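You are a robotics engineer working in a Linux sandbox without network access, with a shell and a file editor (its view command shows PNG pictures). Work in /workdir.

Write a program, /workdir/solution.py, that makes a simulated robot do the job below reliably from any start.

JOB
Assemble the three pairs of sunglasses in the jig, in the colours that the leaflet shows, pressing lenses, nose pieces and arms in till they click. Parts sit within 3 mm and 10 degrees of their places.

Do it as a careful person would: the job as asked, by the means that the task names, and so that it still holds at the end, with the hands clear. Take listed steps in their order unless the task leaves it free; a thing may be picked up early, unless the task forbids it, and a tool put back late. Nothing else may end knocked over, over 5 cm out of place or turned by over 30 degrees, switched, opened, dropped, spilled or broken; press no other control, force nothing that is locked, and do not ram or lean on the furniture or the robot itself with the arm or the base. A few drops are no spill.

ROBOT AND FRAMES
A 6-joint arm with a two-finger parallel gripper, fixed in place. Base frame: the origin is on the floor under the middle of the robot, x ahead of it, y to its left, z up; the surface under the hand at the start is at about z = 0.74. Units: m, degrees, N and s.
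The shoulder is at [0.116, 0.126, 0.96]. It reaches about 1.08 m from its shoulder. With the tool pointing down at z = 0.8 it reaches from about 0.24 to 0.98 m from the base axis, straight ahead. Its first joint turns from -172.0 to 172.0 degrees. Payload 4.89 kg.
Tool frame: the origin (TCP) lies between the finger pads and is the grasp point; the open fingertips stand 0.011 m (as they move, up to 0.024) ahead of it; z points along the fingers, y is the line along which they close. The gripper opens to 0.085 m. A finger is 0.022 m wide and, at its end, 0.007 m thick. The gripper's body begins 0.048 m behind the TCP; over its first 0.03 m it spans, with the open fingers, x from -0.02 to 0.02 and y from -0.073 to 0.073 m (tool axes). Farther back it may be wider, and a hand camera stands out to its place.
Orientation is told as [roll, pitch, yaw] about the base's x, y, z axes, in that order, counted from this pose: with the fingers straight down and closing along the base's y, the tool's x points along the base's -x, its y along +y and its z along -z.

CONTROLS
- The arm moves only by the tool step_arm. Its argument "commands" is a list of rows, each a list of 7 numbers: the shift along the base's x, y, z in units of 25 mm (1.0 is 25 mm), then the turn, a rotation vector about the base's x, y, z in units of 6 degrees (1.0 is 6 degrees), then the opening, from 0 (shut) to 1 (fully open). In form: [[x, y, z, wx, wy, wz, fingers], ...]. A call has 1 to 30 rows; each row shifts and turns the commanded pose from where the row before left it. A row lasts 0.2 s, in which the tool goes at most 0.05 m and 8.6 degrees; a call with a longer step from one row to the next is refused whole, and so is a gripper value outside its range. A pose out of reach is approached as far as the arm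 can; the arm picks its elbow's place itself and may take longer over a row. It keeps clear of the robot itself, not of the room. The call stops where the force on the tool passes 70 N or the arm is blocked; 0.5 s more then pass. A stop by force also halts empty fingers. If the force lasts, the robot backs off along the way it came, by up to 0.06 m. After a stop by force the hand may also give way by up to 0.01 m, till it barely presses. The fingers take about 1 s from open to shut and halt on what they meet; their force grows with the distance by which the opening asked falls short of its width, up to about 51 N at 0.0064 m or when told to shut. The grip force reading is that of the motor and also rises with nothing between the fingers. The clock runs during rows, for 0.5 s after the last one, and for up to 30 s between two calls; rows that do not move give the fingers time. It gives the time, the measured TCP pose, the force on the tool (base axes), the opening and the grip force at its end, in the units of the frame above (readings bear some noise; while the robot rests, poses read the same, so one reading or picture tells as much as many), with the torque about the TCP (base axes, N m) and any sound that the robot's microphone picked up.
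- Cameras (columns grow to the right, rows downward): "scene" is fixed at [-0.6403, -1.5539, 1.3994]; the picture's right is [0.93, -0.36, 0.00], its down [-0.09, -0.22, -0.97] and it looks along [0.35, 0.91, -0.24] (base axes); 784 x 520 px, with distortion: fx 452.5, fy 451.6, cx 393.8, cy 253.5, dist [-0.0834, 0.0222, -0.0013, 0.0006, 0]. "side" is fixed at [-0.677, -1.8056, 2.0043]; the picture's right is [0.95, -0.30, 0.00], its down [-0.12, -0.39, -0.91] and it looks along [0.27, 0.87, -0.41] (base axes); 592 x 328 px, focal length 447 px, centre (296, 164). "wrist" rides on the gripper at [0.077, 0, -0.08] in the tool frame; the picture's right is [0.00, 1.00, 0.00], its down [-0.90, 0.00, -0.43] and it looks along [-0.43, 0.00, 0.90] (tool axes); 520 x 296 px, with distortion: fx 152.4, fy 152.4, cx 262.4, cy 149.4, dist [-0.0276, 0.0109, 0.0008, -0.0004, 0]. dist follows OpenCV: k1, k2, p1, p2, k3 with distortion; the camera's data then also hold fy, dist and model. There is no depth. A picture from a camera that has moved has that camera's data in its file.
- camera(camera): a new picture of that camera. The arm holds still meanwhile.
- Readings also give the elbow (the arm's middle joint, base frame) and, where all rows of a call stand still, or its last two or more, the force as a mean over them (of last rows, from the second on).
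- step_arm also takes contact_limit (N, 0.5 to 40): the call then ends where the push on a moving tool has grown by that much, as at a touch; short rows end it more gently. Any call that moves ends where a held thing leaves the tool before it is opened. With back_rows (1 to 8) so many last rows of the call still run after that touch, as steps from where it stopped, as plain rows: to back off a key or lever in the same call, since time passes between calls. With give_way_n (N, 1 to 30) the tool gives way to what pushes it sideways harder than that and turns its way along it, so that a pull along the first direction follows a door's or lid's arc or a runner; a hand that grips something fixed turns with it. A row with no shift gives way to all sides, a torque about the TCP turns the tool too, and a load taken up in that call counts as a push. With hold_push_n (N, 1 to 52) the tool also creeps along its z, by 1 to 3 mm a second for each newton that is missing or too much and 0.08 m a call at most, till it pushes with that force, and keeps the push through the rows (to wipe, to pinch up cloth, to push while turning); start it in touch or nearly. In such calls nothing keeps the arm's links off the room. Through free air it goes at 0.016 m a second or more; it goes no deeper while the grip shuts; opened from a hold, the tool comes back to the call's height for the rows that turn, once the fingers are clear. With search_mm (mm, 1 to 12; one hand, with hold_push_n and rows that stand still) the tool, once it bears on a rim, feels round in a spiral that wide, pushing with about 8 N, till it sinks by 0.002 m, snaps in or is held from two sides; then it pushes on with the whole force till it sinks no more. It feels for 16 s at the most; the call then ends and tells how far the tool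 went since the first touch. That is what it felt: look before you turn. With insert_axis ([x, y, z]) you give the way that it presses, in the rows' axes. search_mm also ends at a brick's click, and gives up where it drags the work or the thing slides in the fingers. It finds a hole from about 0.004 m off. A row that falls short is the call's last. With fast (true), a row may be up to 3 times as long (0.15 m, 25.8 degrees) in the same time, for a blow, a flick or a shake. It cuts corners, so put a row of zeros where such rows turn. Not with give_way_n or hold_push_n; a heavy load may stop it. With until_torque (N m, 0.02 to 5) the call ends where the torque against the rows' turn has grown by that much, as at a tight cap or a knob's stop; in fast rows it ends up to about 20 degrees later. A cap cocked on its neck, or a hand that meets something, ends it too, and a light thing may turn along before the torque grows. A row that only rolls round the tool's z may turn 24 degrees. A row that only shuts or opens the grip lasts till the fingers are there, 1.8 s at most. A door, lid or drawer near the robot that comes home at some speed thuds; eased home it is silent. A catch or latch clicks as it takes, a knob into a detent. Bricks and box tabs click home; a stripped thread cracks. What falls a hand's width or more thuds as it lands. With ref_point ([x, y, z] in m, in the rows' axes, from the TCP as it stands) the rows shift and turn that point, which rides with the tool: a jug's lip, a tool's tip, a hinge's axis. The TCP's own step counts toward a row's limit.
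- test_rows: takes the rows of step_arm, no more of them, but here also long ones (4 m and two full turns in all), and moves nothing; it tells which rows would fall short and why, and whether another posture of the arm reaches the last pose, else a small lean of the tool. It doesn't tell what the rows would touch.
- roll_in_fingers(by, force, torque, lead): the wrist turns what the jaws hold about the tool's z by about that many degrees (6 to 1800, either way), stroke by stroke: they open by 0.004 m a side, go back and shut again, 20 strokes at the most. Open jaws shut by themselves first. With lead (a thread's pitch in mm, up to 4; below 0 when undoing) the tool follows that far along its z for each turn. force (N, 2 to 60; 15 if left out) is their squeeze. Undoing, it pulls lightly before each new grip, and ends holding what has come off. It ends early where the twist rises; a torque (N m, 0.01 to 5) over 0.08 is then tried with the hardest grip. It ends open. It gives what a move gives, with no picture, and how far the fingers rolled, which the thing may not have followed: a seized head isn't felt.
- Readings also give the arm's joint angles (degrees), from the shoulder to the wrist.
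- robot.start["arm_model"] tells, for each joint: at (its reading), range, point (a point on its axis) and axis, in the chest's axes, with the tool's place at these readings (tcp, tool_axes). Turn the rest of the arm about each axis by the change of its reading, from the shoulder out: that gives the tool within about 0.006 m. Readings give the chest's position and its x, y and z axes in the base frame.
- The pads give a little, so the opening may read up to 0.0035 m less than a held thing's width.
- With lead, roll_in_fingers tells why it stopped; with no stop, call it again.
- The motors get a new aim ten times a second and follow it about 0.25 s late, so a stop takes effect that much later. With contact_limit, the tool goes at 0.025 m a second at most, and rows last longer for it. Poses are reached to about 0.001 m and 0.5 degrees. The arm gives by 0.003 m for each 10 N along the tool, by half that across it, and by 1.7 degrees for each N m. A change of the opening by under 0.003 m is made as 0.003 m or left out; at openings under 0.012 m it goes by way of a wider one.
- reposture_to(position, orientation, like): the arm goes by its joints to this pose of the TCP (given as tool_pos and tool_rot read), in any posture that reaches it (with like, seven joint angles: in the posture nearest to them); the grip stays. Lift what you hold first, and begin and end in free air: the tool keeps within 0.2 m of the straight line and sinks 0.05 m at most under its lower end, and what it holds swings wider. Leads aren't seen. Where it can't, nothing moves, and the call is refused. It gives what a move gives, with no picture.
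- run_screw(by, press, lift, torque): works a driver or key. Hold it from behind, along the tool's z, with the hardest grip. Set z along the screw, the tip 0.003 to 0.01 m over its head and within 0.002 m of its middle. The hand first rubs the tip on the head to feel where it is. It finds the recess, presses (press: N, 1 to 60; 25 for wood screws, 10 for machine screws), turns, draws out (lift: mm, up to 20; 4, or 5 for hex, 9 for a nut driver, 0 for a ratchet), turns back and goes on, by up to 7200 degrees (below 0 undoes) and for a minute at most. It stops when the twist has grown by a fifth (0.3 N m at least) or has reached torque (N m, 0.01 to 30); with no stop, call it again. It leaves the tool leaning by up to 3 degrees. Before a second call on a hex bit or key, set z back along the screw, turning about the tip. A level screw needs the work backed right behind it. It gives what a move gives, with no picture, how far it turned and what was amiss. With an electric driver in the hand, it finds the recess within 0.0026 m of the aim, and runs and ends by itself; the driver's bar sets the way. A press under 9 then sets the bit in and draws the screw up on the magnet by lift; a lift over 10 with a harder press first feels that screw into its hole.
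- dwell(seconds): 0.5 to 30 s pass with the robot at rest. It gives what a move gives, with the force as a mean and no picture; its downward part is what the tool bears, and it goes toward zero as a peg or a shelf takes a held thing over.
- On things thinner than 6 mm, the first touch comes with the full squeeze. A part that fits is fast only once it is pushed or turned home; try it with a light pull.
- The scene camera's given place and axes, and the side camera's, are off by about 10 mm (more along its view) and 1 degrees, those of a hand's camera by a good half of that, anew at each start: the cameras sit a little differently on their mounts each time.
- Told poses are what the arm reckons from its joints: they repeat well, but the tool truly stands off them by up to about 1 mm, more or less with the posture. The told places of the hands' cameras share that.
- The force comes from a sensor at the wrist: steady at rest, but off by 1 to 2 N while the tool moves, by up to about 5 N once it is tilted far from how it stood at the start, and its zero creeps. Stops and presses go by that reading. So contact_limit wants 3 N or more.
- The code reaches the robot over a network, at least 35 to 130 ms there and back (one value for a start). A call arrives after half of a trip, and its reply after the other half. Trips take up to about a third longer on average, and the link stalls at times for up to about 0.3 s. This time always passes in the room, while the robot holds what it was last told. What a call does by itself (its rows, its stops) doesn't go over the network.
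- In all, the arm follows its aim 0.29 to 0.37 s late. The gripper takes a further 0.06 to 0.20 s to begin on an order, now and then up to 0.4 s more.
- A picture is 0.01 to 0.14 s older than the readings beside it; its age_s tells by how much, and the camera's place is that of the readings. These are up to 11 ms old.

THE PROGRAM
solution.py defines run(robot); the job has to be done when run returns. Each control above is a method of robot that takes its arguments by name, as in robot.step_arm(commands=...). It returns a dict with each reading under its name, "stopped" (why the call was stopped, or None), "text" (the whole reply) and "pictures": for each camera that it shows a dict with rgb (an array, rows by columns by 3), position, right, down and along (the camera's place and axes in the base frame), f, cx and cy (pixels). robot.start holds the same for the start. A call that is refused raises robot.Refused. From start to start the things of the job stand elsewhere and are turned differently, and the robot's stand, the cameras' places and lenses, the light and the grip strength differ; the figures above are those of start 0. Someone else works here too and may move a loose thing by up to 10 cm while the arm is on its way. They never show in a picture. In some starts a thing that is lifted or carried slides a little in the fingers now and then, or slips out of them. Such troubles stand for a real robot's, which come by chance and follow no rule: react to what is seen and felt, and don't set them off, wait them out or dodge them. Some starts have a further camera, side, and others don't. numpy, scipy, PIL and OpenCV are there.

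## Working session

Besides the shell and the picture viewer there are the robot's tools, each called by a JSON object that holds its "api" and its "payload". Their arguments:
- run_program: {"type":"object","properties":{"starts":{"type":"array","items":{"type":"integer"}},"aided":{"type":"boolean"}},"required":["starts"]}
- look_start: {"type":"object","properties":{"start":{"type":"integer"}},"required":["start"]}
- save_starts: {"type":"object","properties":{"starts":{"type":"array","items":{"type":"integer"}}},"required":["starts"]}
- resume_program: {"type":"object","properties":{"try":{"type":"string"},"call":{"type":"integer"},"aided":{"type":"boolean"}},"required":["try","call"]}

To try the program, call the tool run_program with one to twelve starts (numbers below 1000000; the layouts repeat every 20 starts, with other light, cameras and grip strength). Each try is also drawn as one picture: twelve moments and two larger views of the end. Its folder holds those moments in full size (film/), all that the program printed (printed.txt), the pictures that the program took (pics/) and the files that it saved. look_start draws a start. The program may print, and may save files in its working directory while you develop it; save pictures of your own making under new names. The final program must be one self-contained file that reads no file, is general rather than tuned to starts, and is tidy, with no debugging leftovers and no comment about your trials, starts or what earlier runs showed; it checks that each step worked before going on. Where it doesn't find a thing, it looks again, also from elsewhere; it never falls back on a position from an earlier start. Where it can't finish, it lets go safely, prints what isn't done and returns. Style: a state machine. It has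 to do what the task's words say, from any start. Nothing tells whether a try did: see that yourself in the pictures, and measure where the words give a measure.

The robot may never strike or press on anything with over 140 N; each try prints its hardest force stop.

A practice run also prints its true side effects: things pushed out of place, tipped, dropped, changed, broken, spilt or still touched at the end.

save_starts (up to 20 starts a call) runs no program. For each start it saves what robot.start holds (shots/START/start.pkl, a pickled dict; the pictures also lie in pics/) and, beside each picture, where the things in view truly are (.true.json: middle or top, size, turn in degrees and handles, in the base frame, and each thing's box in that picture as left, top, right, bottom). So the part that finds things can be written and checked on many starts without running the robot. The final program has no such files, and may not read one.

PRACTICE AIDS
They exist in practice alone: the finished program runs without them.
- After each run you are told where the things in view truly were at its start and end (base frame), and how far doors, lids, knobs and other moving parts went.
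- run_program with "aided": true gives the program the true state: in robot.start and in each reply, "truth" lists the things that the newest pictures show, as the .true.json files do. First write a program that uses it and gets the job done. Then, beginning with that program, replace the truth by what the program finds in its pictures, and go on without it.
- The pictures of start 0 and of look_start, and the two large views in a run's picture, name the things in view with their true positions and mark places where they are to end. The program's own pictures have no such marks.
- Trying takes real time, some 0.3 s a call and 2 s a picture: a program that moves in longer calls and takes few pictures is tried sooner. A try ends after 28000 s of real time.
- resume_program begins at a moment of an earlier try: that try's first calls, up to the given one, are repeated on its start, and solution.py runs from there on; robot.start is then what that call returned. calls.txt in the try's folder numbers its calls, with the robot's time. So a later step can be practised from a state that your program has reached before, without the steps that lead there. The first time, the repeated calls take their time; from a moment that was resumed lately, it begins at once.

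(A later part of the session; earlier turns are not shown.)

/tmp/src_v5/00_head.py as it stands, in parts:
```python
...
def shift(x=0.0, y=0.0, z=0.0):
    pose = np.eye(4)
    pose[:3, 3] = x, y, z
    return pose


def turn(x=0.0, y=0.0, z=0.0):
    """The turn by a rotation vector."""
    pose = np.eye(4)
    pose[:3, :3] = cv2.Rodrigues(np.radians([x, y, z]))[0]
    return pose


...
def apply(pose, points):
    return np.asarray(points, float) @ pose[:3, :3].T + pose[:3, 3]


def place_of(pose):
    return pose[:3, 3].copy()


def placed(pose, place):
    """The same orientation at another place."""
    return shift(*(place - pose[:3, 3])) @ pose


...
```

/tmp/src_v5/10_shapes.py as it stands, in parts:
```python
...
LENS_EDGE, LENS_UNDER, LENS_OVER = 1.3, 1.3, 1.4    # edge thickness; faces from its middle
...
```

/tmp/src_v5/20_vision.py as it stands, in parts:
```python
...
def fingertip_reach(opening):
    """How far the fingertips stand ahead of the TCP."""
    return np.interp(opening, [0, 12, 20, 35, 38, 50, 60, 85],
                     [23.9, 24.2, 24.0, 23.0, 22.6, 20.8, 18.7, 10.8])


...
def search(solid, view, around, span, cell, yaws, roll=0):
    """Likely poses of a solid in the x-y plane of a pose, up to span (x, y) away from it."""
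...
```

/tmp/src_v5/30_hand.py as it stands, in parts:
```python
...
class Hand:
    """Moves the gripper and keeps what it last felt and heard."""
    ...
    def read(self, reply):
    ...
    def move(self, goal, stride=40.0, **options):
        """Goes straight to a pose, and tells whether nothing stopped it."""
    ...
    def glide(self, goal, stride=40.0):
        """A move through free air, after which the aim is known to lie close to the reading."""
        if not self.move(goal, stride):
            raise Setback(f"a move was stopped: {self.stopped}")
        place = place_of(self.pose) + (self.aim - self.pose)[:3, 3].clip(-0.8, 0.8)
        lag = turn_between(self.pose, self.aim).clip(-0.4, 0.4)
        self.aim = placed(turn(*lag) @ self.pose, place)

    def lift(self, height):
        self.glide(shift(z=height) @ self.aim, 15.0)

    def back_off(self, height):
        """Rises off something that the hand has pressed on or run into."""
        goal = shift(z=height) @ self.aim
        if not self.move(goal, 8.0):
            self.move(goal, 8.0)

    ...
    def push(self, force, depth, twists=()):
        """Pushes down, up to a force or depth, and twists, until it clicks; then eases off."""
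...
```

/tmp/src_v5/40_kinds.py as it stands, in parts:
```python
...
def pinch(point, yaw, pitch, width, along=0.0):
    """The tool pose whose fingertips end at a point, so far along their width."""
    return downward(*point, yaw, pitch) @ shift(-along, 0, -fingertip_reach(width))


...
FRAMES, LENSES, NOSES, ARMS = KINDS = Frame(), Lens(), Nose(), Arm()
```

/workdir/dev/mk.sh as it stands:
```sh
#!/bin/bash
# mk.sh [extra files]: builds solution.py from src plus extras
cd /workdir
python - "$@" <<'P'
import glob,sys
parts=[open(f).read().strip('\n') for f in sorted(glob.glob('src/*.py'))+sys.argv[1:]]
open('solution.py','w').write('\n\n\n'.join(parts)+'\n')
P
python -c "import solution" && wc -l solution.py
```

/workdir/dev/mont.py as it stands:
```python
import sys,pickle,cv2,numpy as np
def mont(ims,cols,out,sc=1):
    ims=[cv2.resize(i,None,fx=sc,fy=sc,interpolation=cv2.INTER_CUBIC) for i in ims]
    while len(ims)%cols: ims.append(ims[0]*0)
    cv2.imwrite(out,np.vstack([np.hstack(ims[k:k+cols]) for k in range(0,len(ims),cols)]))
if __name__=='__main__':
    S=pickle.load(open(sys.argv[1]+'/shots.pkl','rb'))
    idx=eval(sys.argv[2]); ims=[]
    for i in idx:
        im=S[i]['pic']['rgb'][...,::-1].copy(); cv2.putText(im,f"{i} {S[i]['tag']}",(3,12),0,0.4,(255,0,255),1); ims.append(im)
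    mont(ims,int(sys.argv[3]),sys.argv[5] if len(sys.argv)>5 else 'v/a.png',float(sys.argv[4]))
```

```bash
cd /workdir && export OMP_NUM_THREADS=1 OPENBLAS_NUM_THREADS=1 PYTHONPATH=$PYTHONPATH:dev:. && cat > dev/x8.py <<'E'
_r = Hand.read
def _read(self, l):
    _r(self, l)
    ex = [t[:75] for t in l['text'].split('\n') if t.startswith(('heard', 'stopped'))]
    print(l['t'], (np.array(l['tool_pos']) * 1000).round(1), l['tool_rot'], 'F', l['force'], 'o', round(self.opening, 1), l['finger_force'], *ex)
Hand.read = _read
def run(robot):
    hand = Hand(robot); hand.asked = 22; hand.clicked = False
    hand.push(36, 5, LENSES.twists)
E
dev/mk.sh dev/x8.py
```

```text
2200 solution.py
```

{"api": "resume_program", "payload": {"try": "064_start314", "call": 344}}

```text
start 314: the program ran to its end; ended at 590 s after 9 calls; force stops 1, the hardest at 70 N; side effects: ws white lens0 is still touched; picture: runs/065_start314/film.png
truly, at the start (base frame, m): black frame middle [0.586, 0.478, 0.747], turned -155.0 degrees; red frame middle [0.828, 0.28, 0.747], turned -18.0 degrees; white frame middle [0.593, 0.146, 0.747], turned 76.0 degrees; green lens middle [0.615, -0.223, 0.763], turned -90.0 degrees; green lens middle [0.675, -0.298, 0.757], turned -89.0 degrees; brown lens middle [0.615, -0.288, 0.763], turned -90.0 degrees; brown lens middle [0.779, -0.213, 0.763], turned -87.0 degrees; blue lens middle [0.695, -0.223, 0.763], turned -80.0 degrees; blue lens middle [0.753, -0.297, 0.749], turned -86.0 degrees; nose piece middle [0.853, 0.086, 0.745], turned 29.0 degrees; nose piece middle [0.543, 0.362, 0.745], turned 107.0 degrees; nose piece middle [0.513, 0.072, 0.745], turned 82.0 degrees; black arm middle [0.76, -0.411, 0.814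], turned 0.0 degrees; black arm middle [0.64, -0.411, 0.814], turned 0.0 degrees; red arm middle [0.6, -0.411, 0.814], turned 0.0 degrees; red arm middle [0.72, -0.411, 0.814], turned 0.0 degrees
truly, at the end (base frame, m): black frame middle [0.79, -0.019, 0.757], turned -90.0 degrees; red frame middle [0.705, -0.021, 0.757], turned -90.0 degrees; white frame middle [0.62, -0.021, 0.757], turned -91.0 degrees; green lens middle [0.615, -0.223, 0.763], turned -90.0 degrees; green lens middle [0.675, -0.298, 0.757], turned -89.0 degrees; brown lens middle [0.705, 0.013, 0.754], turned -89.0 degrees; brown lens middle [0.779, -0.213, 0.763], turned -87.0 degrees; blue lens middle [0.62, 0.013, 0.755], turned -93.0 degrees; blue lens middle [0.753, -0.297, 0.749], turned -86.0 degrees; nose piece middle [0.537, 0.143, 0.745], turned 86.0 degrees; black arm middle [0.76, -0.411, 0.814], turned 0.0 degrees; black arm middle [0.64, -0.411, 0.814], turned 0.0 degrees; red arm middle [0.6, -0.411, 0.814], turned 0.0 degrees; red arm middle [0.72, -0.411, 0.814], turned 0.0 degrees; white arm middle [0.68, -0.411, 0.814], turned 0.0 degrees; white arm middle [0.8, -0.411, 0.814], turned 0.0 degrees
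580.0 [619.9  13.2 781.3] [0.2, 0.0, 0.1] F [0.8, 0.0, 1.1] o 22.0 0.1 stopped in row 19: the force on the tool changed by as much as was asked; t
581.0 [619.9  13.2 781.1] [0.3, -0.1, 0.2] F [-0.6, 0.0, 4.6] o 22.0 0.6
582.0 [619.9  12.8 780.8] [0.5, -0.2, 0.2] F [-0.8, 2.3, 9.9] o 22.4 1.8
582.9 [619.8  13.3 780.7] [0.5, -0.3, 0.2] F [-1.1, 1.0, 14.1] o 22.0 1.4
583.9 [619.8  13.9 780.2] [0.6, -0.4, 0.2] F [-1.8, 1.8, 16.3] o 22.4 1.8
584.9 [619.7  14.  780.1] [0.7, -0.5, 0.2] F [-2.1, 3.2, 21.9] o 22.8 2.9
585.9 [619.7  14.  780. ] [0.7, -0.6, 0.2] F [-3.4, 3.5, 26.7] o 22.8 4.0
586.9 [619.6  13.9 779.9] [0.8, -0.8, 0.2] F [-0.6, 5.4, 31.1] o 22.8 3.5
588.6 [620.3  14.2 780. ] [0.5, -0.7, 0.2] F [0.4, -0.4, 2.3] o 20.8 1.6 stopped in row 1: the force on the tool passed its limit at 70 N (the readi
589.6 [620.   13.8 780.1] [0.2, 0.0, 0.2] F [0.8, 0.8, 3.2] o 18.0 0.0
```

```bash
cd /workdir && export OMP_NUM_THREADS=1 OPENBLAS_NUM_THREADS=1 PYTHONPATH=$PYTHONPATH:dev:. && cat > dev/x8.py <<'E'
_r = Hand.read
_F = []
_EV = []
def _log(*a):
    if not _F: _F.append(open('log.txt', 'w'))
    print(*a, file=_F[0], flush=True)
def _read(self, l):
    _r(self, l)
    ex = [t[:72] for t in l['text'].split('\n') if t.startswith(('heard', 'stopped'))]
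    dt = l['t'] - getattr(self, 't', l['t']); self.t = l['t']
    m = re.search(r'limit at (\d+)', l['text'])
    _EV.append((dt, self.opening - self.asked, int(m.group(1)) if m else 0, l['force'][2], 'snap' in l['text']))
    _log(f'{dt:.1f}', (np.array(l['tool_pos']) * 1000).round(1), l['tool_rot'], 'F', l['force'], 'o', round(self.opening, 1), l['finger_force'], *ex)
Hand.read = _read
_rng = np.random.default_rng(1)
def cycle(hand, seat, yaw, pitch, width, force=38, roll=0):
    along = -11 * np.sign(pitch) * ALONG
    onto = seat @ shift(*_rng.uniform(-0.6, 0.6, 2)) @ pinch((0, 0, LENS_OVER), yaw + _rng.uniform(-2, 2), pitch, width, along)
    hand.asked = width
    hand.move(shift(z=4) @ onto); hand.glide(shift(z=4) @ onto); hand.glide(shift(z=4) @ onto)
    del _EV[:]; zero = hand.force
    ok = hand.move(shift(z=-10) @ hand.aim, 3.0)
    n = 0
    while ok and n < 8 and (hand.force - zero)[2] < force: ok = hand.move(shift(z=-2) @ hand.aim); n += 1
    for p in [turn(z=0) @ placed(turn(z=a) @ hand.aim, place_of(hand.aim)) for a in (3, -3, 0)]:
        if ok: ok = hand.move(p)
    ev = list(_EV)
    hand.back_off(onto[2, 3] + 8 - hand.aim[2, 3])
    return sum(e[0] > 1.4 for e in ev[1:]), max(abs(e[1]) for e in ev), max(e[2] for e in _EV), any(e[4] for e in ev)
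ALONG = 1
VARIANTS = [(90, 0, 22), (90, 8, 22), (90, 0, 12), (90, 0, 30)]
def run(robot):
    hand = Hand(robot); hand.asked = 22; hand.lift(8)
    res = {v: [] for v in VARIANTS}
    for k in range(12):
        seat = shift(*[(705.2, 13.2), (620.1, 13.4)][k >= 6], 753.6) @ turn(z=-90)
        for v in VARIANTS:
            _log('==', k, v); res[v].append(cycle(hand, seat, *v))
    for v, r in res.items(): print(v, ' '.join(f"{a}/{b:.0f}/{c}{'S' * d}" for a, b, c, d in r))
E
dev/mk.sh dev/x8.py; python - <<'E'
from load import *
T=pinch((0,0,0),90,8,22,-11)
print([apply(T,[x,11,fingertip_reach(22)]) for x in (-11,11)])
E
```

```text
2230 solution.py
[array([-11.,   0.,   0.]), array([-11.  , -21.79,   3.06])]
```

{"api": "resume_program", "payload": {"try": "064_start314", "call": 344}}

```text
start 314: the program crashed; ended at 580 s after 0 calls; force stops 0; side effects: ws white lens0 is still touched; picture: runs/066_start314/film.png
truly, at the start (base frame, m): black frame middle [0.586, 0.478, 0.747], turned -155.0 degrees; red frame middle [0.828, 0.28, 0.747], turned -18.0 degrees; white frame middle [0.593, 0.146, 0.747], turned 76.0 degrees; green lens middle [0.615, -0.223, 0.763], turned -90.0 degrees; green lens middle [0.675, -0.298, 0.757], turned -89.0 degrees; brown lens middle [0.615, -0.288, 0.763], turned -90.0 degrees; brown lens middle [0.779, -0.213, 0.763], turned -87.0 degrees; blue lens middle [0.695, -0.223, 0.763], turned -80.0 degrees; blue lens middle [0.753, -0.297, 0.749], turned -86.0 degrees; nose piece middle [0.853, 0.086, 0.745], turned 29.0 degrees; nose piece middle [0.543, 0.362, 0.745], turned 107.0 degrees; nose piece middle [0.513, 0.072, 0.745], turned 82.0 degrees; black arm middle [0.76, -0.411, 0.814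], turned 0.0 degrees; black arm middle [0.64, -0.411, 0.814], turned 0.0 degrees; red arm middle [0.6, -0.411, 0.814], turned 0.0 degrees; red arm middle [0.72, -0.411, 0.814], turned 0.0 degrees
truly, at the end (base frame, m): black frame middle [0.79, -0.019, 0.757], turned -90.0 degrees; red frame middle [0.705, -0.021, 0.757], turned -90.0 degrees; white frame middle [0.621, -0.021, 0.757], turned -90.0 degrees; green lens middle [0.615, -0.223, 0.763], turned -90.0 degrees; green lens middle [0.675, -0.298, 0.757], turned -89.0 degrees; brown lens middle [0.705, 0.013, 0.754], turned -89.0 degrees; brown lens middle [0.779, -0.213, 0.763], turned -87.0 degrees; blue lens middle [0.621, 0.015, 0.756], turned -83.0 degrees; blue lens middle [0.753, -0.297, 0.749], turned -86.0 degrees; nose piece middle [0.537, 0.143, 0.745], turned 86.0 degrees; black arm middle [0.76, -0.411, 0.814], turned 0.0 degrees; black arm middle [0.64, -0.411, 0.814], turned 0.0 degrees; red arm middle [0.6, -0.411, 0.814], turned 0.0 degrees; red arm middle [0.72, -0.411, 0.814], turned 0.0 degrees; white arm middle [0.68, -0.411, 0.814], turned 0.0 degrees; white arm middle [0.8, -0.411, 0.814], turned 0.0 degrees
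Traceback (most recent call last):
  File "solution.py", line 2224, in run
    hand = Hand(robot); hand.asked = 22; hand.lift(8)
  File "solution.py", line 777, in __init__
    self.read(robot.start)
    ~~~~~~~~~^^^^^^^^^^^^^
  File "solution.py", line 2203, in _read
    _EV.append((dt, self.opening - self.asked, int(m.group(1)) if m else 0, l['force'][2], 'snap' in l['text']))
                                   ^^^^^^^^^^
AttributeError: 'Hand' object has no attribute 'asked'
```

```bash
cd /workdir && sed -n '1,50p' runs/066_start314/log.txt | cut -c1-130
```

```text
sed: can't read runs/066_start314/log.txt: No such file or directory
```

```bash
cd /workdir && export OMP_NUM_THREADS=1 OPENBLAS_NUM_THREADS=1 PYTHONPATH=$PYTHONPATH:dev:. && sed -i "s/self.opening - self.asked/self.opening - getattr(self, 'asked', 22)/" dev/x8.py && dev/mk.sh dev/x8.py
```

```text
2230 solution.py
```

{"api": "resume_program", "payload": {"try": "064_start314", "call": 344}}

```text
start 314: the program ran to its end; ended at 1344 s after 659 calls; force stops 17, the hardest at 70 N; side effects: none; picture: runs/067_start314/film.png
truly, at the start (base frame, m): black frame middle [0.586, 0.478, 0.747], turned -155.0 degrees; red frame middle [0.828, 0.28, 0.747], turned -18.0 degrees; white frame middle [0.593, 0.146, 0.747], turned 76.0 degrees; green lens middle [0.615, -0.223, 0.763], turned -90.0 degrees; green lens middle [0.675, -0.298, 0.757], turned -89.0 degrees; brown lens middle [0.615, -0.288, 0.763], turned -90.0 degrees; brown lens middle [0.779, -0.213, 0.763], turned -87.0 degrees; blue lens middle [0.695, -0.223, 0.763], turned -80.0 degrees; blue lens middle [0.753, -0.297, 0.749], turned -86.0 degrees; nose piece middle [0.853, 0.086, 0.745],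 turned 29.0 degrees; nose piece middle [0.543, 0.362, 0.745], turned 107.0 degrees; nose piece middle [0.513, 0.072, 0.745], turned 82.0 degrees; black arm middle [0.76, -0.411, 0.814], turned 0.0 degrees; black arm middle [0.64, -0.411, 0.814], turned 0.0 degrees; red arm middle [0.6, -0.411, 0.814], turned 0.0 degrees; red arm middle [0.72, -0.411, 0.814], turned 0.0 degrees
truly, at the end (base frame, m): black frame middle [0.79, -0.019, 0.757], turned -90.0 degrees; red frame middle [0.704, -0.021, 0.757], turned -90.0 degrees; white frame middle [0.62, -0.02, 0.757], turned -90.0 degrees; green lens middle [0.615, -0.223, 0.763], turned -90.0 degrees; green lens middle [0.675, -0.298, 0.757], turned -89.0 degrees; brown lens middle [0.704, 0.013, 0.754], turned -89.0 degrees; brown lens middle [0.779, -0.213, 0.763], turned -87.0 degrees; blue lens middle [0.62, 0.014, 0.754], turned -91.0 degrees; blue lens middle [0.753, -0.297, 0.749], turned -86.0 degrees; nose piece middle [0.537, 0.143, 0.745], turned 86.0 degrees; black arm middle [0.76, -0.411, 0.814], turned 0.0 degrees; black arm middle [0.64, -0.411, 0.814], turned 0.0 degrees; red arm middle [0.6, -0.411, 0.814], turned 0.0 degrees; red arm middle [0.72, -0.411, 0.814], turned 0.0 degrees; white arm middle [0.68, -0.411, 0.814], turned 0.0 degrees; white arm middle [0.8, -0.411, 0.814], turned 0.0 degrees
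(90, 0, 22) 2/1/70 1/4/70 1/1/70 1/3/0 1/1/70 1/3/0 1/3/0S 1/2/0 1/3/0 1/3/0 1/2/0 1/3/0
(90, 8, 22) 0/1/0 1/2/0 1/8/70 1/4/70 1/3/0 1/6/0 1/3/0 1/3/0 0/4/70 2/4/0 1/2/0 2/9/0
(90, 0, 12) 0/0/70 0/4/0 0/0/0 0/1/0 2/3/70 0/1/0 0/4/70 1/3/0 1/2/0 0/0/0 0/0/0 0/0/0
(90, 0, 30) 1/4/70 1/4/70 1/4/70 4/5/0 1/3/70 0/2/0 1/4/70 1/4/70 2/2/0 2/13/0 1/4/70 2/5/0
```

```bash
cd /workdir && awk '/^== 6/{f=1} /^== 7/{f=0} f' runs/067_start314/log.txt | cut -c1-150
```

```text
== 6 (90, 0, 22)
1.4 [619.3  13.4 782.6] [0.0, -0.1, 0.4] F [0.2, -0.5, 0.0] o 22.0 0.0
1.0 [619.4  13.4 782.5] [0.0, 0.0, 0.3] F [0.3, -0.7, 0.3] o 22.0 0.1
1.0 [619.4  13.4 782.5] [0.0, 0.0, 0.3] F [0.4, -0.3, 0.0] o 22.0 0.0
1.6 [619.7  14.2 780.3] [0.5, -0.2, 0.5] F [-4.5, 2.0, 19.3] o 22.8 2.5
1.0 [619.8  14.  780.2] [0.6, -0.1, 0.5] F [-7.1, 3.3, 23.3] o 22.8 3.3
1.8 [620.5  13.  778.5] [0.1, -0.1, 0.5] F [-3.8, -0.2, 24.0] o 18.8 1.1 heard: snap
1.0 [620.5  12.9 778.5] [0.1, -0.1, 0.5] F [-5.0, -0.2, 29.2] o 18.8 1.7
1.0 [620.5  12.9 778.4] [0.1, -0.1, 0.5] F [-5.7, 0.0, 32.0] o 18.8 2.7
0.9 [620.6  12.8 778.4] [0.2, -0.1, 0.5] F [-6.7, 0.3, 36.8] o 19.2 3.1
1.0 [620.6  12.7 778.3] [0.2, -0.1, 0.5] F [-8.0, 0.1, 41.9] o 19.2 4.0
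1.0 [621.2  12.8 778.3] [-0.1, -0.2, 2.4] F [-6.6, 1.0, 42.1] o 19.2 4.3
1.0 [621.9  12.4 778.2] [0.2, -0.4, -2.0] F [-5.6, 0.8, 42.8] o 19.6 4.5
1.0 [622.   12.7 778.2] [0.0, -0.6, -0.5] F [-5.2, 0.9, 41.2] o 19.6 4.3
1.5 [619.5  13.1 786.6] [-0.1, -0.2, 0.4] F [-0.1, -1.0, 0.8] o 22.0 0.0 stopped in row 4: the held thing left the tool; the commanded pose is no
1.0 [619.4  13.2 786.6] [-0.1, -0.2, 0.5] F [-0.1, -1.0, 0.5] o 22.4 0.0
== 6 (90, 8, 22)
1.2 [612.7  13.6 784.5] [0.2, 7.9, 1.8] F [0.3, -1.4, 0.7] o 22.0 0.1
1.0 [612.6  13.5 784.3] [0.3, 7.9, 1.8] F [0.3, -1.4, 0.8] o 22.0 0.0
0.9 [612.6  13.5 784.3] [0.3, 7.9, 1.8] F [0.3, -1.4, 0.6] o 22.0 0.0
1.6 [612.5  13.3 779.9] [0.2, 7.8, 1.8] F [-3.5, -0.3, 15.9] o 22.4 1.0
1.0 [612.5  13.3 779.8] [0.2, 7.7, 1.8] F [-4.9, -0.6, 19.3] o 22.8 1.5
1.0 [612.5  13.2 779.7] [0.2, 7.7, 1.8] F [-6.2, -0.4, 24.3] o 22.8 2.3
1.0 [612.5  13.4 779.6] [0.1, 7.7, 1.8] F [-8.6, -1.7, 29.6] o 22.8 2.9
1.7 [612.8  13.1 779.7] [0.2, 7.6, 1.7] F [-8.8, 0.2, 35.1] o 20.8 10.5
0.9 [612.8  13.1 779.7] [0.2, 7.6, 1.8] F [-10.8, 1.1, 40.0] o 20.8 9.7
1.0 [613.9  13.2 779.6] [-0.1, 7.2, 4.4] F [-7.5, 0.0, 38.7] o 20.0 7.3
1.0 [614.5  13.4 779.6] [0.1, 7.1, -0.9] F [-6.1, 0.1, 38.3] o 19.2 4.2
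1.1 [614.9  13.3 779.6] [-0.2, 7.1, 1.3] F [-5.8, -1.0, 38.1] o 19.2 3.2
1.6 [613.   13.9 788.3] [0.1, 8.1, 1.6] F [-0.1, -0.9, 0.4] o 22.0 0.1 stopped in row 4: the held thing left the tool; the commanded pose is no
1.0 [613.1  14.  788.4] [0.1, 8.0, 1.6] F [-0.1, -1.2, 0.5] o 22.0 0.1
== 6 (90, 0, 12)
1.2 [620.2  12.7 783.6] [-0.3, -0.1, 0.7] F [-0.4, -0.5, 0.7] o 12.0 0.0
1.0 [620.1  12.8 783.5] [-0.3, -0.2, 0.7] F [-0.2, -0.7, 0.8] o 12.0 0.0
1.0 [620.1  12.8 783.5] [-0.3, -0.2, 0.7] F [-0.1, -0.6, 0.8] o 12.0 0.1
1.6 [620.3  12.7 778.9] [-0.3, -0.2, 0.7] F [-4.0, -0.1, 15.0] o 12.0 0.1
1.0 [620.6  12.6 778.7] [-0.3, -0.2, 0.7] F [-4.8, -0.1, 20.5] o 12.4 0.4
1.0 [620.6  12.6 778.7] [-0.3, -0.2, 0.7] F [-6.2, 0.1, 23.3] o 12.4 0.9
0.9 [620.6  12.6 778.6] [-0.3, -0.2, 0.7] F [-7.6, 0.5, 28.1] o 12.4 1.7
1.0 [620.6  12.6 778.6] [-0.2, -0.2, 0.7] F [-8.8, 0.5, 33.0] o 12.4 1.8
1.0 [620.6  12.5 778.5] [-0.2, -0.2, 0.8] F [-9.7, 0.9, 37.9] o 12.8 2.1
1.0 [620.6  12.5 778.5] [-0.2, -0.2, 0.8] F [-11.2, 1.1, 42.8] o 12.8 1.8
1.0 [621.   12.4 778.6] [0.1, 0.0, 3.0] F [-9.5, 0.8, 42.1] o 12.8 2.9
1.0 [621.5  12.6 778.7] [0.0, -0.5, -1.7] F [-7.0, 0.0, 43.6] o 9.6 5.8
1.0 [621.8  12.6 779.2] [0.1, 0.0, -1.4] F [-1.2, -0.3, 4.9] o 8.4 1.4 stopped in row 1: the force on the tool passed its limit at 70 N (the re
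1.8 [621.9  12.3 786. ] [0.1, -0.1, -1.4] F [0.0, -0.3, 0.5] o 12.0 0.0
== 6 (90, 0, 30)
1.8 [621.3  13.8 780.9] [0.1, -0.1, -1.4] F [0.3, -0.5, 0.9] o 30.0 0.0
1.0 [621.3  13.8 780.9] [0.1, -0.1, -1.4] F [0.6, -0.4, 0.9] o 30.0 0.0
1.0 [621.3  13.9 782.1] [0.1, -0.1, -1.4] F [-0.1, -0.5, 1.0] o 30.0 0.1
1.6 [620.8  13.8 778.1] [0.0, -0.2, -1.2] F [-4.2, -0.3, 15.0] o 30.4 1.2
1.0 [620.8  13.7 777.9] [0.0, -0.2, -1.2] F [-5.7, -0.1, 20.4] o 30.8 2.2
1.0 [620.8  13.6 777.8] [0.1, -0.2, -1.2] F [-7.0, -0.1, 24.9] o 30.8 3.2
2.1 [621.8  13.5 778.6] [0.1, -0.1, -1.2] F [-2.7, 0.0, 5.5] o 26.0 0.1 stopped in row 1: the force on the tool passed its limit at 70 N (the re
1.7 [621.7  13.5 785.2] [0.1, -0.2, -1.2] F [-0.5, -0.7, 0.5] o 30.0 0.1
```

```bash
cd /workdir && cat > dev/cyc.py <<'E'
import sys,re
row=''
for l in open(sys.argv[1]):
    if l.startswith('=='):
        print(row); row=l[3:].strip()+':'; continue
    m=re.search(r'F \[.*?, .*?, (.*?)\] o (\S+) (\S+)',l)
    if m and (float(m[1])>8 or 'limit' in l): row+=f" {float(m[1]):.0f}|{m[2]}"+('!STOP' if 'limit' in l else '')+('*' if 'snap' in l else '')
    if 'left the tool' in l: row+=' (left)'
print(row)
E
python dev/cyc.py runs/067_start314/log.txt | head -30
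```

```text
0 (90, 0, 22): 13|22.0 18|22.0 22|22.4 24|22.4 29|22.4 33|22.8 38|23.2 43|22.4 3|22.0!STOP (left)
0 (90, 8, 22): 14|21.6 19|22.0 21|22.0 26|22.4 31|22.4 35|22.8 40|22.8 40|22.8 39|22.8 39|22.8
0 (90, 0, 12): 14|11.6 19|11.6 23|11.6 26|12.0 30|12.0 35|12.0 39|12.4 5|11.6!STOP
0 (90, 0, 30): 16|30.0 21|30.4 23|30.4 28|30.8 32|31.2 37|28.8 41|28.8 43|28.1 42|27.6 5|26.4!STOP
1 (90, 0, 22): 16|22.4 18|22.4 23|22.4 28|22.8 32|23.2 39|26.4 37|20.8 5|20.0!STOP
1 (90, 8, 22): 14|22.8 19|22.8 21|24.0 28|21.2 30|21.2 35|21.6 40|22.0 39|22.0 39|22.0 39|22.0 (left)
1 (90, 0, 12): 14|12.4 16|12.4 21|12.4 25|12.8 30|12.8 33|12.4 38|10.4 43|10.4 42|9.6 42|8.8 42|8.4 (left)
1 (90, 0, 30): 14|30.4 19|30.8 23|30.8 25|30.8 31|29.1 36|29.1 41|28.8 40|28.4 4|26.4!STOP
2 (90, 0, 22): 16|22.4 21|22.4 25|22.8 28|22.8 3|22.0!STOP
2 (90, 8, 22): 14|22.0 19|22.0 24|22.4 28|22.4 31|22.8 35|22.8 40|22.8 38|30.4 6|19.2!STOP
2 (90, 0, 12): 14|11.6 19|11.6 23|12.0 28|12.0 33|12.0 37|12.4 42|12.4 42|12.4 41|12.4 41|12.4
2 (90, 0, 30): 16|30.0 19|30.4 24|30.8 28|30.8 32|29.1 37|29.1 42|29.1 41|28.1 40|28.1 4|26.4!STOP
3 (90, 0, 22): 16|22.4 19|22.4 23|22.8 28|22.8 32|20.8 37|20.8 42|20.8 42|20.0 41|19.2 41|19.2 (left)
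3 (90, 8, 22): 14|22.0 17|22.4 21|22.4 26|22.8 31|22.8 36|21.2 40|20.8 5|18.4!STOP
3 (90, 0, 12): 14|12.0 19|12.0 24|12.0 28|12.4 33|12.4 38|12.4 42|12.8 41|12.8 40|12.8 41|12.8
3 (90, 0, 30): 16|30.4 19|30.8 23|30.8 26|29.1 32|29.1 36|29.6 39|30.0 39|24.8 39|30.0 38|30.4 (left)
4 (90, 0, 22): 14|22.0 19|22.4 23|22.4 28|22.8 30|22.8 34|22.8 4|22.4!STOP (left)
4 (90, 8, 22): 14|22.0 17|22.4 21|22.4 26|22.8 31|22.8 36|20.8 40|20.8 40|20.0 39|19.2 39|19.2 (left)
4 (90, 0, 12): 14|12.4 18|12.4 21|12.4 26|12.4 30|12.8 35|12.8 35|12.8 40|9.6 42|9.6 15|8.8!STOP
4 (90, 0, 30): 16|30.4 19|30.8 24|30.8 30|28.8 33|28.8 37|28.8 42|28.8 42|28.4 43|27.6 19|27.2!STOP
5 (90, 0, 22): 14|22.4 19|22.4 23|22.8 28|23.2 32|20.8 37|20.8 41|20.8 42|20.0 41|19.2 40|19.2 (left)
5 (90, 8, 22): 14|22.0 19|22.4 24|22.8 27|22.8 31|22.8 32|28.1 40|22.0 40|22.0 38|22.0 38|22.0 (left)
5 (90, 0, 12): 14|12.0 19|12.0 24|12.0 28|12.0 33|12.4 35|12.4 40|12.4 41|12.8 40|12.4 40|12.4
5 (90, 0, 30): 14|30.4 18|30.4 23|30.8 28|29.1 32|28.8 37|28.8 41|28.8 41|28.1 40|28.1 40|28.1 (left)
6 (90, 0, 22): 19|22.8 23|22.8 24|18.8* 29|18.8 32|18.8 37|19.2 42|19.2 42|19.2 43|19.6 41|19.6 (left)
6 (90, 8, 22): 16|22.4 19|22.8 24|22.8 30|22.8 35|20.8 40|20.8 39|20.0 38|19.2 38|19.2 (left)
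6 (90, 0, 12): 15|12.0 20|12.4 23|12.4 28|12.4 33|12.4 38|12.8 43|12.8 42|12.8 44|9.6 5|8.4!STOP
6 (90, 0, 30): 15|30.4 20|30.8 25|30.8 6|26.0!STOP
7 (90, 0, 22): 15|22.4 20|22.4 26|22.8 29|19.6 34|20.0 39|20.4 39|20.4 39|20.4 38|20.4 (left)
```

```bash
cd /workdir && export OMP_NUM_THREADS=1 OPENBLAS_NUM_THREADS=1 PYTHONPATH=$PYTHONPATH:dev:. && python - <<'E'
s=open('dev/x8.py').read()
s=s[:s.index('def cycle')]+'''def cycle(hand, seat, width, mode, force=46):
    onto = seat @ shift(*_rng.uniform(-0.6, 0.6, 2)) @ pinch((0, 0, LENS_OVER), 90 + _rng.uniform(-2, 2), 0, width)
    hand.asked = width
    if not hand.move(shift(z=4) @ onto): hand.glide(shift(z=4) @ onto)
    del _EV[:]; zero = hand.force; start = hand.pose
    ok = hand.move(shift(z=-8) @ hand.aim, 4.0)
    n = 0
    def give():
        if mode == 'adapt' and hand.opening > hand.asked + 0.3: hand.asked = hand.opening + 3
        if mode == 'fixed' and hand.asked == width and (hand.force - zero)[2] > 12: hand.asked += 4
    while ok and n < 10 and (hand.force - zero)[2] < force:
        give(); relief = (0.6 * (start - hand.pose)[:2, 3] + 0.15 * (hand.force - zero)[:2]).clip(-1, 1)
        ok = hand.move(shift(*relief, -2 - (n > 3)) @ hand.aim); n += 1
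    for p in [hand.aim @ turn(z=a) for a in (6, -6)]:
        if ok: give(); ok = hand.move(p)
    ev = list(_EV)
    hand.back_off(onto[2, 3] + 6 - hand.aim[2, 3])
    return sum(e[0] > 1.4 for e in ev[1:]), max(abs(e[1]) for e in ev), max(e[2] for e in _EV), any(e[4] for e in ev)
VARIANTS = [(19, 'adapt'), (19, 'fixed')]
def run(robot):
    hand = Hand(robot); hand.asked = 22; hand.lift(8)
    res = {v: [] for v in VARIANTS}
    for k in range(8):
        seat = shift(*[(705.2, 13.2), (620.1, 13.4)][k < 3], 753.6) @ turn(z=-90)
        for v in VARIANTS:
            _log('==', k, v); res[v].append(cycle(hand, seat, *v))
    for v, r in res.items(): print(v, ' '.join(f"{a}/{b:.0f}/{c}{'S' * d}" for a, b, c, d in r))
'''
open('dev/x8.py','w').write(s)
E
dev/mk.sh dev/x8.py
```

```text
2233 solution.py
```

{"api": "resume_program", "payload": {"try": "064_start314", "call": 344}}

```text
start 314: the program ran to its end; ended at 854 s after 211 calls; force stops 2, the hardest at 70 N; side effects: none; picture: runs/068_start314/film.png
truly, at the start (base frame, m): black frame middle [0.586, 0.478, 0.747], turned -155.0 degrees; red frame middle [0.828, 0.28, 0.747], turned -18.0 degrees; white frame middle [0.593, 0.146, 0.747], turned 76.0 degrees; green lens middle [0.615, -0.223, 0.763], turned -90.0 degrees; green lens middle [0.675, -0.298, 0.757], turned -89.0 degrees; brown lens middle [0.615, -0.288, 0.763], turned -90.0 degrees; brown lens middle [0.779, -0.213, 0.763], turned -87.0 degrees; blue lens middle [0.695, -0.223, 0.763], turned -80.0 degrees; blue lens middle [0.753, -0.297, 0.749], turned -86.0 degrees; nose piece middle [0.853, 0.086, 0.745], turned 29.0 degrees; nose piece middle [0.543, 0.362, 0.745], turned 107.0 degrees; nose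 piece middle [0.513, 0.072, 0.745], turned 82.0 degrees; black arm middle [0.76, -0.411, 0.814], turned 0.0 degrees; black arm middle [0.64, -0.411, 0.814], turned 0.0 degrees; red arm middle [0.6, -0.411, 0.814], turned 0.0 degrees; red arm middle [0.72, -0.411, 0.814], turned 0.0 degrees
truly, at the end (base frame, m): black frame middle [0.79, -0.019, 0.757], turned -90.0 degrees; red frame middle [0.705, -0.021, 0.757], turned -89.0 degrees; white frame middle [0.62, -0.02, 0.757], turned -89.0 degrees; green lens middle [0.615, -0.223, 0.763], turned -90.0 degrees; green lens middle [0.675, -0.298, 0.757], turned -89.0 degrees; brown lens middle [0.704, 0.013, 0.754], turned -89.0 degrees; brown lens middle [0.779, -0.213, 0.763], turned -87.0 degrees; blue lens middle [0.619, 0.014, 0.754], turned -87.0 degrees; blue lens middle [0.753, -0.297, 0.749], turned -86.0 degrees; black arm middle [0.76, -0.411, 0.814], turned 0.0 degrees; black arm middle [0.64, -0.411, 0.814], turned 0.0 degrees; red arm middle [0.6, -0.411, 0.814], turned 0.0 degrees; red arm middle [0.72, -0.411, 0.814], turned 0.0 degrees; white arm middle [0.68, -0.411, 0.814], turned 0.0 degrees; white arm middle [0.8, -0.411, 0.814], turned 0.0 degrees; sunglasses leaflet middle [1.049, -0.05, 0.873], turned -89.0 degrees
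(19, 'adapt') 1/3/0S 4/6/0 1/2/0 6/5/0 4/25/0 9/8/0 1/1/70 3/6/0
(19, 'fixed') 2/4/70 6/7/0 2/3/0 1/4/0 1/3/0 1/4/0 1/3/0 1/4/0
```

```bash
cd /workdir && python dev/cyc.py runs/068_start314/log.txt; awk '/^== 3/{f=1} /^== 4/{f=0} f' runs/068_start314/log.txt | cut -c1-130
```

```text
0 (19, 'adapt'): 15|19.2 20|19.2 24|20.0 28|20.0 32|20.8 38|20.8 46|21.2 52|21.6 9|19.6* (left)
0 (19, 'fixed'): 14|18.8 17|23.6 21|24.0 27|20.0 31|20.0 38|20.4 44|20.8 52|21.2 52|21.2 5|19.2!STOP
1 (19, 'adapt'): 12|19.2 17|19.6 21|23.6 26|24.4 29|24.4 36|24.8 43|25.6 50|26.0 42|32.8 37|40.4 (left)
1 (19, 'fixed'): 10|19.2 15|19.2 19|24.0 23|24.8 26|22.4 33|22.8 39|23.2 47|26.0 44|27.2 44|30.0 (left)
2 (19, 'adapt'): 10|18.4 14|18.4 19|19.2 22|18.8 26|19.2 33|19.6 41|20.8 47|21.2 47|21.2 46|21.6 (left)
2 (19, 'fixed'): 10|18.8 14|18.8 18|23.6 22|23.6 26|24.0 35|20.4 40|20.4 47|20.8 47|21.2 46|21.2 (left)
3 (19, 'adapt'): 9|19.2 14|19.2 18|19.2 22|20.0 25|24.0 29|26.4 37|26.8 42|27.6 47|31.6 42|39.6 47|42.0
3 (19, 'fixed'): 9|19.2 14|19.2 18|19.2 22|19.6 27|19.6 33|20.0 39|20.0 46|20.4 52|20.8 52|20.8 51|21.2 (left)
4 (19, 'adapt'): 9|19.2 14|19.2 18|19.2 20|19.6 23|21.6 31|22.0 37|22.8 42|22.0 47|22.4 48|16.4 11|47.2 (left)
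4 (19, 'fixed'): 9|19.2 14|19.6 18|20.0 21|20.0 26|20.0 32|20.0 39|20.4 45|20.4 49|20.8 49|20.8 50|21.2 (left)
5 (19, 'adapt'): 9|19.2 14|19.2 17|19.6 20|23.2 22|29.1 28|30.8 32|37.6 34|42.3 16|52.8 12|64.0 13|74.8 12|82.0 14|88.0
5 (19, 'fixed'): 9|19.2 13|19.2 17|19.2 22|19.6 26|19.6 33|19.6 39|20.0 43|20.0 50|20.4 52|20.8 50|20.8 (left)
6 (19, 'adapt'): 9|18.8 14|19.2 16|19.2 23|19.2 25|19.2 31|19.6 3|22.8!STOP
6 (19, 'fixed'): 9|19.6 14|19.6 19|19.6 21|19.6 26|20.0 33|20.0 39|20.4 46|20.8 52|21.2 51|21.2 51|21.2 (left)
7 (19, 'adapt'): 10|19.2 14|19.2 18|19.6 21|23.2 24|23.6 31|24.0 37|24.4 44|24.8 50|25.6 49|25.6 45|32.4 (left)
7 (19, 'fixed'): 9|19.2 14|19.2 17|19.2 22|19.2 26|19.6 32|19.6 39|20.0 43|20.0 50|20.4 50|20.8 50|20.8 (left)
== 3 (19, 'adapt')
1.4 [704.6  14.3 783. ] [0.0, 0.0, 1.1] F [0.2, -0.7, 0.8] o 19.2 0.1
1.4 [704.8  13.5 778.9] [0.0, -0.2, 1.1] F [-2.5, -0.2, 9.4] o 19.2 0.1
1.0 [704.8  13.6 778.9] [0.0, -0.4, 1.1] F [-1.4, -0.6, 13.6] o 19.2 0.0
0.9 [704.8  13.6 778.8] [0.0, -0.4, 1.1] F [-2.2, -0.3, 18.0] o 19.2 0.6
1.0 [704.8  13.9 778.7] [-0.2, -0.5, 1.1] F [-1.9, -2.6, 21.8] o 20.0 2.5
1.7 [704.8  14.  778.1] [-0.2, -0.3, 1.1] F [-1.8, -0.9, 25.4] o 24.0 2.8
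1.6 [704.8  14.2 777.7] [-0.3, -0.4, 1.1] F [-0.2, -1.2, 29.3] o 26.4 4.2
1.0 [704.8  14.2 777.6] [-0.4, -0.4, 1.1] F [-2.4, -1.2, 36.6] o 26.8 6.1
1.7 [704.7  14.1 777.3] [-0.2, -0.5, 1.1] F [-4.3, -1.0, 42.1] o 27.6 8.2
1.8 [704.8  14.3 776.6] [-0.5, -0.7, 1.1] F [-2.3, -1.2, 47.4] o 31.6 11.7
2.9 [705.9  14.  775.7] [-0.4, -0.7, -4.4] F [3.1, -2.6, 41.5] o 39.6 7.0
3.5 [703.9  11.9 776.1] [-1.6, -0.2, 6.4] F [-5.0, -6.5, 47.4] o 42.0 12.6
1.6 [701.   15.  784.4] [-0.1, 0.2, 7.0] F [0.6, -2.2, -0.2] o 43.2 0.2
== 3 (19, 'fixed')
1.6 [705.1  13.9 783.5] [-0.1, 0.2, 1.8] F [0.5, -0.4, 0.7] o 19.2 0.1
1.4 [704.9  14.  778.8] [-0.1, 0.1, 1.9] F [-1.8, -0.4, 9.4] o 19.2 0.0
1.0 [704.9  13.9 778.7] [-0.1, 0.1, 1.9] F [-3.3, -0.1, 14.2] o 19.2 0.2
1.7 [705.   13.9 778.7] [-0.1, 0.0, 1.9] F [-4.0, -0.1, 17.5] o 19.2 1.1
1.0 [704.9  13.7 778.6] [0.0, -0.2, 1.8] F [-2.3, 1.4, 22.4] o 19.6 1.4
0.9 [705.   13.8 778.5] [-0.1, -0.2, 1.8] F [-4.6, -0.2, 27.1] o 19.6 1.7
1.0 [704.9  14.  778.4] [-0.2, -0.4, 1.8] F [-4.2, -0.2, 33.3] o 20.0 2.5
1.0 [704.8  13.8 778.4] [-0.1, -0.5, 1.8] F [-1.9, 0.3, 39.3] o 20.0 3.8
1.0 [704.8  13.6 778.3] [0.0, -0.6, 1.8] F [-3.8, 0.7, 45.7] o 20.4 4.5
1.0 [705.1  14.1 778.4] [-0.3, -0.6, 1.8] F [-4.0, -0.1, 52.2] o 20.8 6.2
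1.0 [705.5  13.8 778.4] [-0.3, -0.8, -3.0] F [-3.8, 0.7, 52.0] o 20.8 5.8
1.2 [705.8  13.9 778. ] [-0.2, -0.9, 6.9] F [-2.5, 0.6, 51.2] o 21.2 6.7
1.5 [701.4  14.5 784. ] [0.0, -0.3, 7.7] F [0.7, -0.2, 0.3] o 23.2 0.0 stopped in row 4: the held thing left the tool; the command
1.0 [701.6  14.7 784.7] [0.0, -0.3, 7.7] F [0.6, -0.5, 0.3] o 23.2 0.1
```

```bash
cd /workdir && cat > dev/presses.py <<'E'
import glob,re,collections,sys
import numpy as np
rows=[]
num=lambda s:[float(x) for x in s.split()]
for f in sorted(sum((glob.glob(f'runs/{g}/log.txt') for g in sys.argv[1:]),[])):
    T=open(f).read().split('\n'); run=f.split('/')[1]
    idx=[i for i,l in enumerate(T) if l.startswith('[')]
    for i,j in zip(idx,idx[1:]):
        if '] press' not in T[i] or 'lens' not in T[i]: continue
        m=re.search(r'lies #\d+ \[(.*?)\] (\S+)',T[i-1]); B='\n'.join(T[i:j])
        p=re.findall(r'peak \[(.*?)\]',B); fe=re.search(r'feel True \[.*?\] y(\S+)',B)
        if not m or not p or not fe: continue
        sn=re.search(r'heard: snap \[.*?\] y(\S+)',B)
        st=re.search(r'limit at (\d+)',B)
        tw=sn and abs((float(sn[1])-float(fe[1])+180)%360-180)>0.9
        rows.append((run,np.hypot(*num(m[1])),abs(float(m[2])),max(num(x)[2] for x in p),'none' if not sn else 'twist' if tw else 'push',int(st[1]) if st else 0))
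print(len(rows),collections.Counter((r[4],r[5]) for r in rows))
for name,k,bins in (('offset',1,[0,.5,1,1.5,2,3]),('askew',2,[0,2,4,6,10]),('peak',3,[0,15,20,25,30,35,40,60])):
    for a,b in zip(bins,bins[1:]):
        R=[r for r in rows if a<=r[k]<b]
        print(name,a,b,len(R),dict(collections.Counter(r[4] for r in R)),'stops',sum(r[5]>0 for r in R))
by=collections.defaultdict(list)
for r in rows: by[r[0]].append(f"{r[3]:.0f}{r[4][0] if r[4]!='push' else ''}{'!'*(r[5]>0)}")
for k in list(by)[-26:]: print(k,*by[k])
E
python dev/presses.py '03[6-9]*' '0[45]*'; echo; python dev/presses.py '01[5-9]*' '02[0-1]*' | head -1;  python dev/presses.py '029*' '03[0-5]*' | head -1; grep -l "straddle" runs/*/solution.py | head -1
```

```text
367 Counter({('push', 0): 330, ('push', 70): 24, ('twist', 0): 9, ('twist', 70): 3, ('none', 0): 1})
offset 0 0.5 164 {'push': 158, 'twist': 6} stops 11
offset 0.5 1 146 {'push': 142, 'twist': 4} stops 12
offset 1 1.5 33 {'push': 33} stops 1
offset 1.5 2 18 {'push': 17, 'twist': 1} stops 2
offset 2 3 6 {'push': 4, 'none': 1, 'twist': 1} stops 1
askew 0 2 259 {'push': 255, 'twist': 3, 'none': 1} stops 20
askew 2 4 99 {'push': 93, 'twist': 6} stops 3
askew 4 6 9 {'twist': 3, 'push': 6} stops 4
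askew 6 10 0 {} stops 0
peak 0 15 0 {} stops 0
peak 15 20 60 {'push': 60} stops 1
peak 20 25 97 {'push': 97} stops 5
peak 25 30 87 {'push': 87} stops 9
peak 30 35 91 {'push': 91} stops 8
peak 35 40 28 {'twist': 9, 'push': 18, 'none': 1} stops 3
peak 40 60 4 {'twist': 3, 'push': 1} stops 1
051_start72 19
051_start73 35 27 29 27 24 38t
053_start124 38 31 17 18 20 28
053_start125 29 32 22 31 32 30
053_start126 20 19 37 19 17 15
053_start127 39n 43 18 29 22 29 19
053_start128 19 24 27 29! 40t! 37
053_start129 32 31 22 30 29 17
053_start131 24 18 33 22 24 22
053_start132 24 31 33 35 34 23
053_start133 22 40t 38t! 27 37t 23
053_start134 21 20 27 16! 31 21!
053_start136 20 28 22! 32 34 27!
053_start72 35 21 17 32 23 28
056_start135 21 24 30 23 29 31
056_start137 24 22 25 18 32 21
056_start138 16 18 27 30 29 22
056_start139 31! 22 24 27 34 25
056_start140 24 29 22 16 40t 32
056_start141 32 38 31 32 35 30
056_start142 19 32 28 23 24 37
056_start143 32 27 28 37 31 24
056_start149 38t 30 32 32 25 25
056_start150 32 25 32 29 23 20
056_start155 18 21 26 20 29 19
056_start157 28 27 17 25 22 23

20 Counter({('push', 0): 18, ('none', 0): 1, ('none', 90): 1})
82 Counter({('push', 0): 77, ('push', 70): 3, ('twist', 70): 1, ('twist', 0): 1})
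runs/025_start9/solution.py
```

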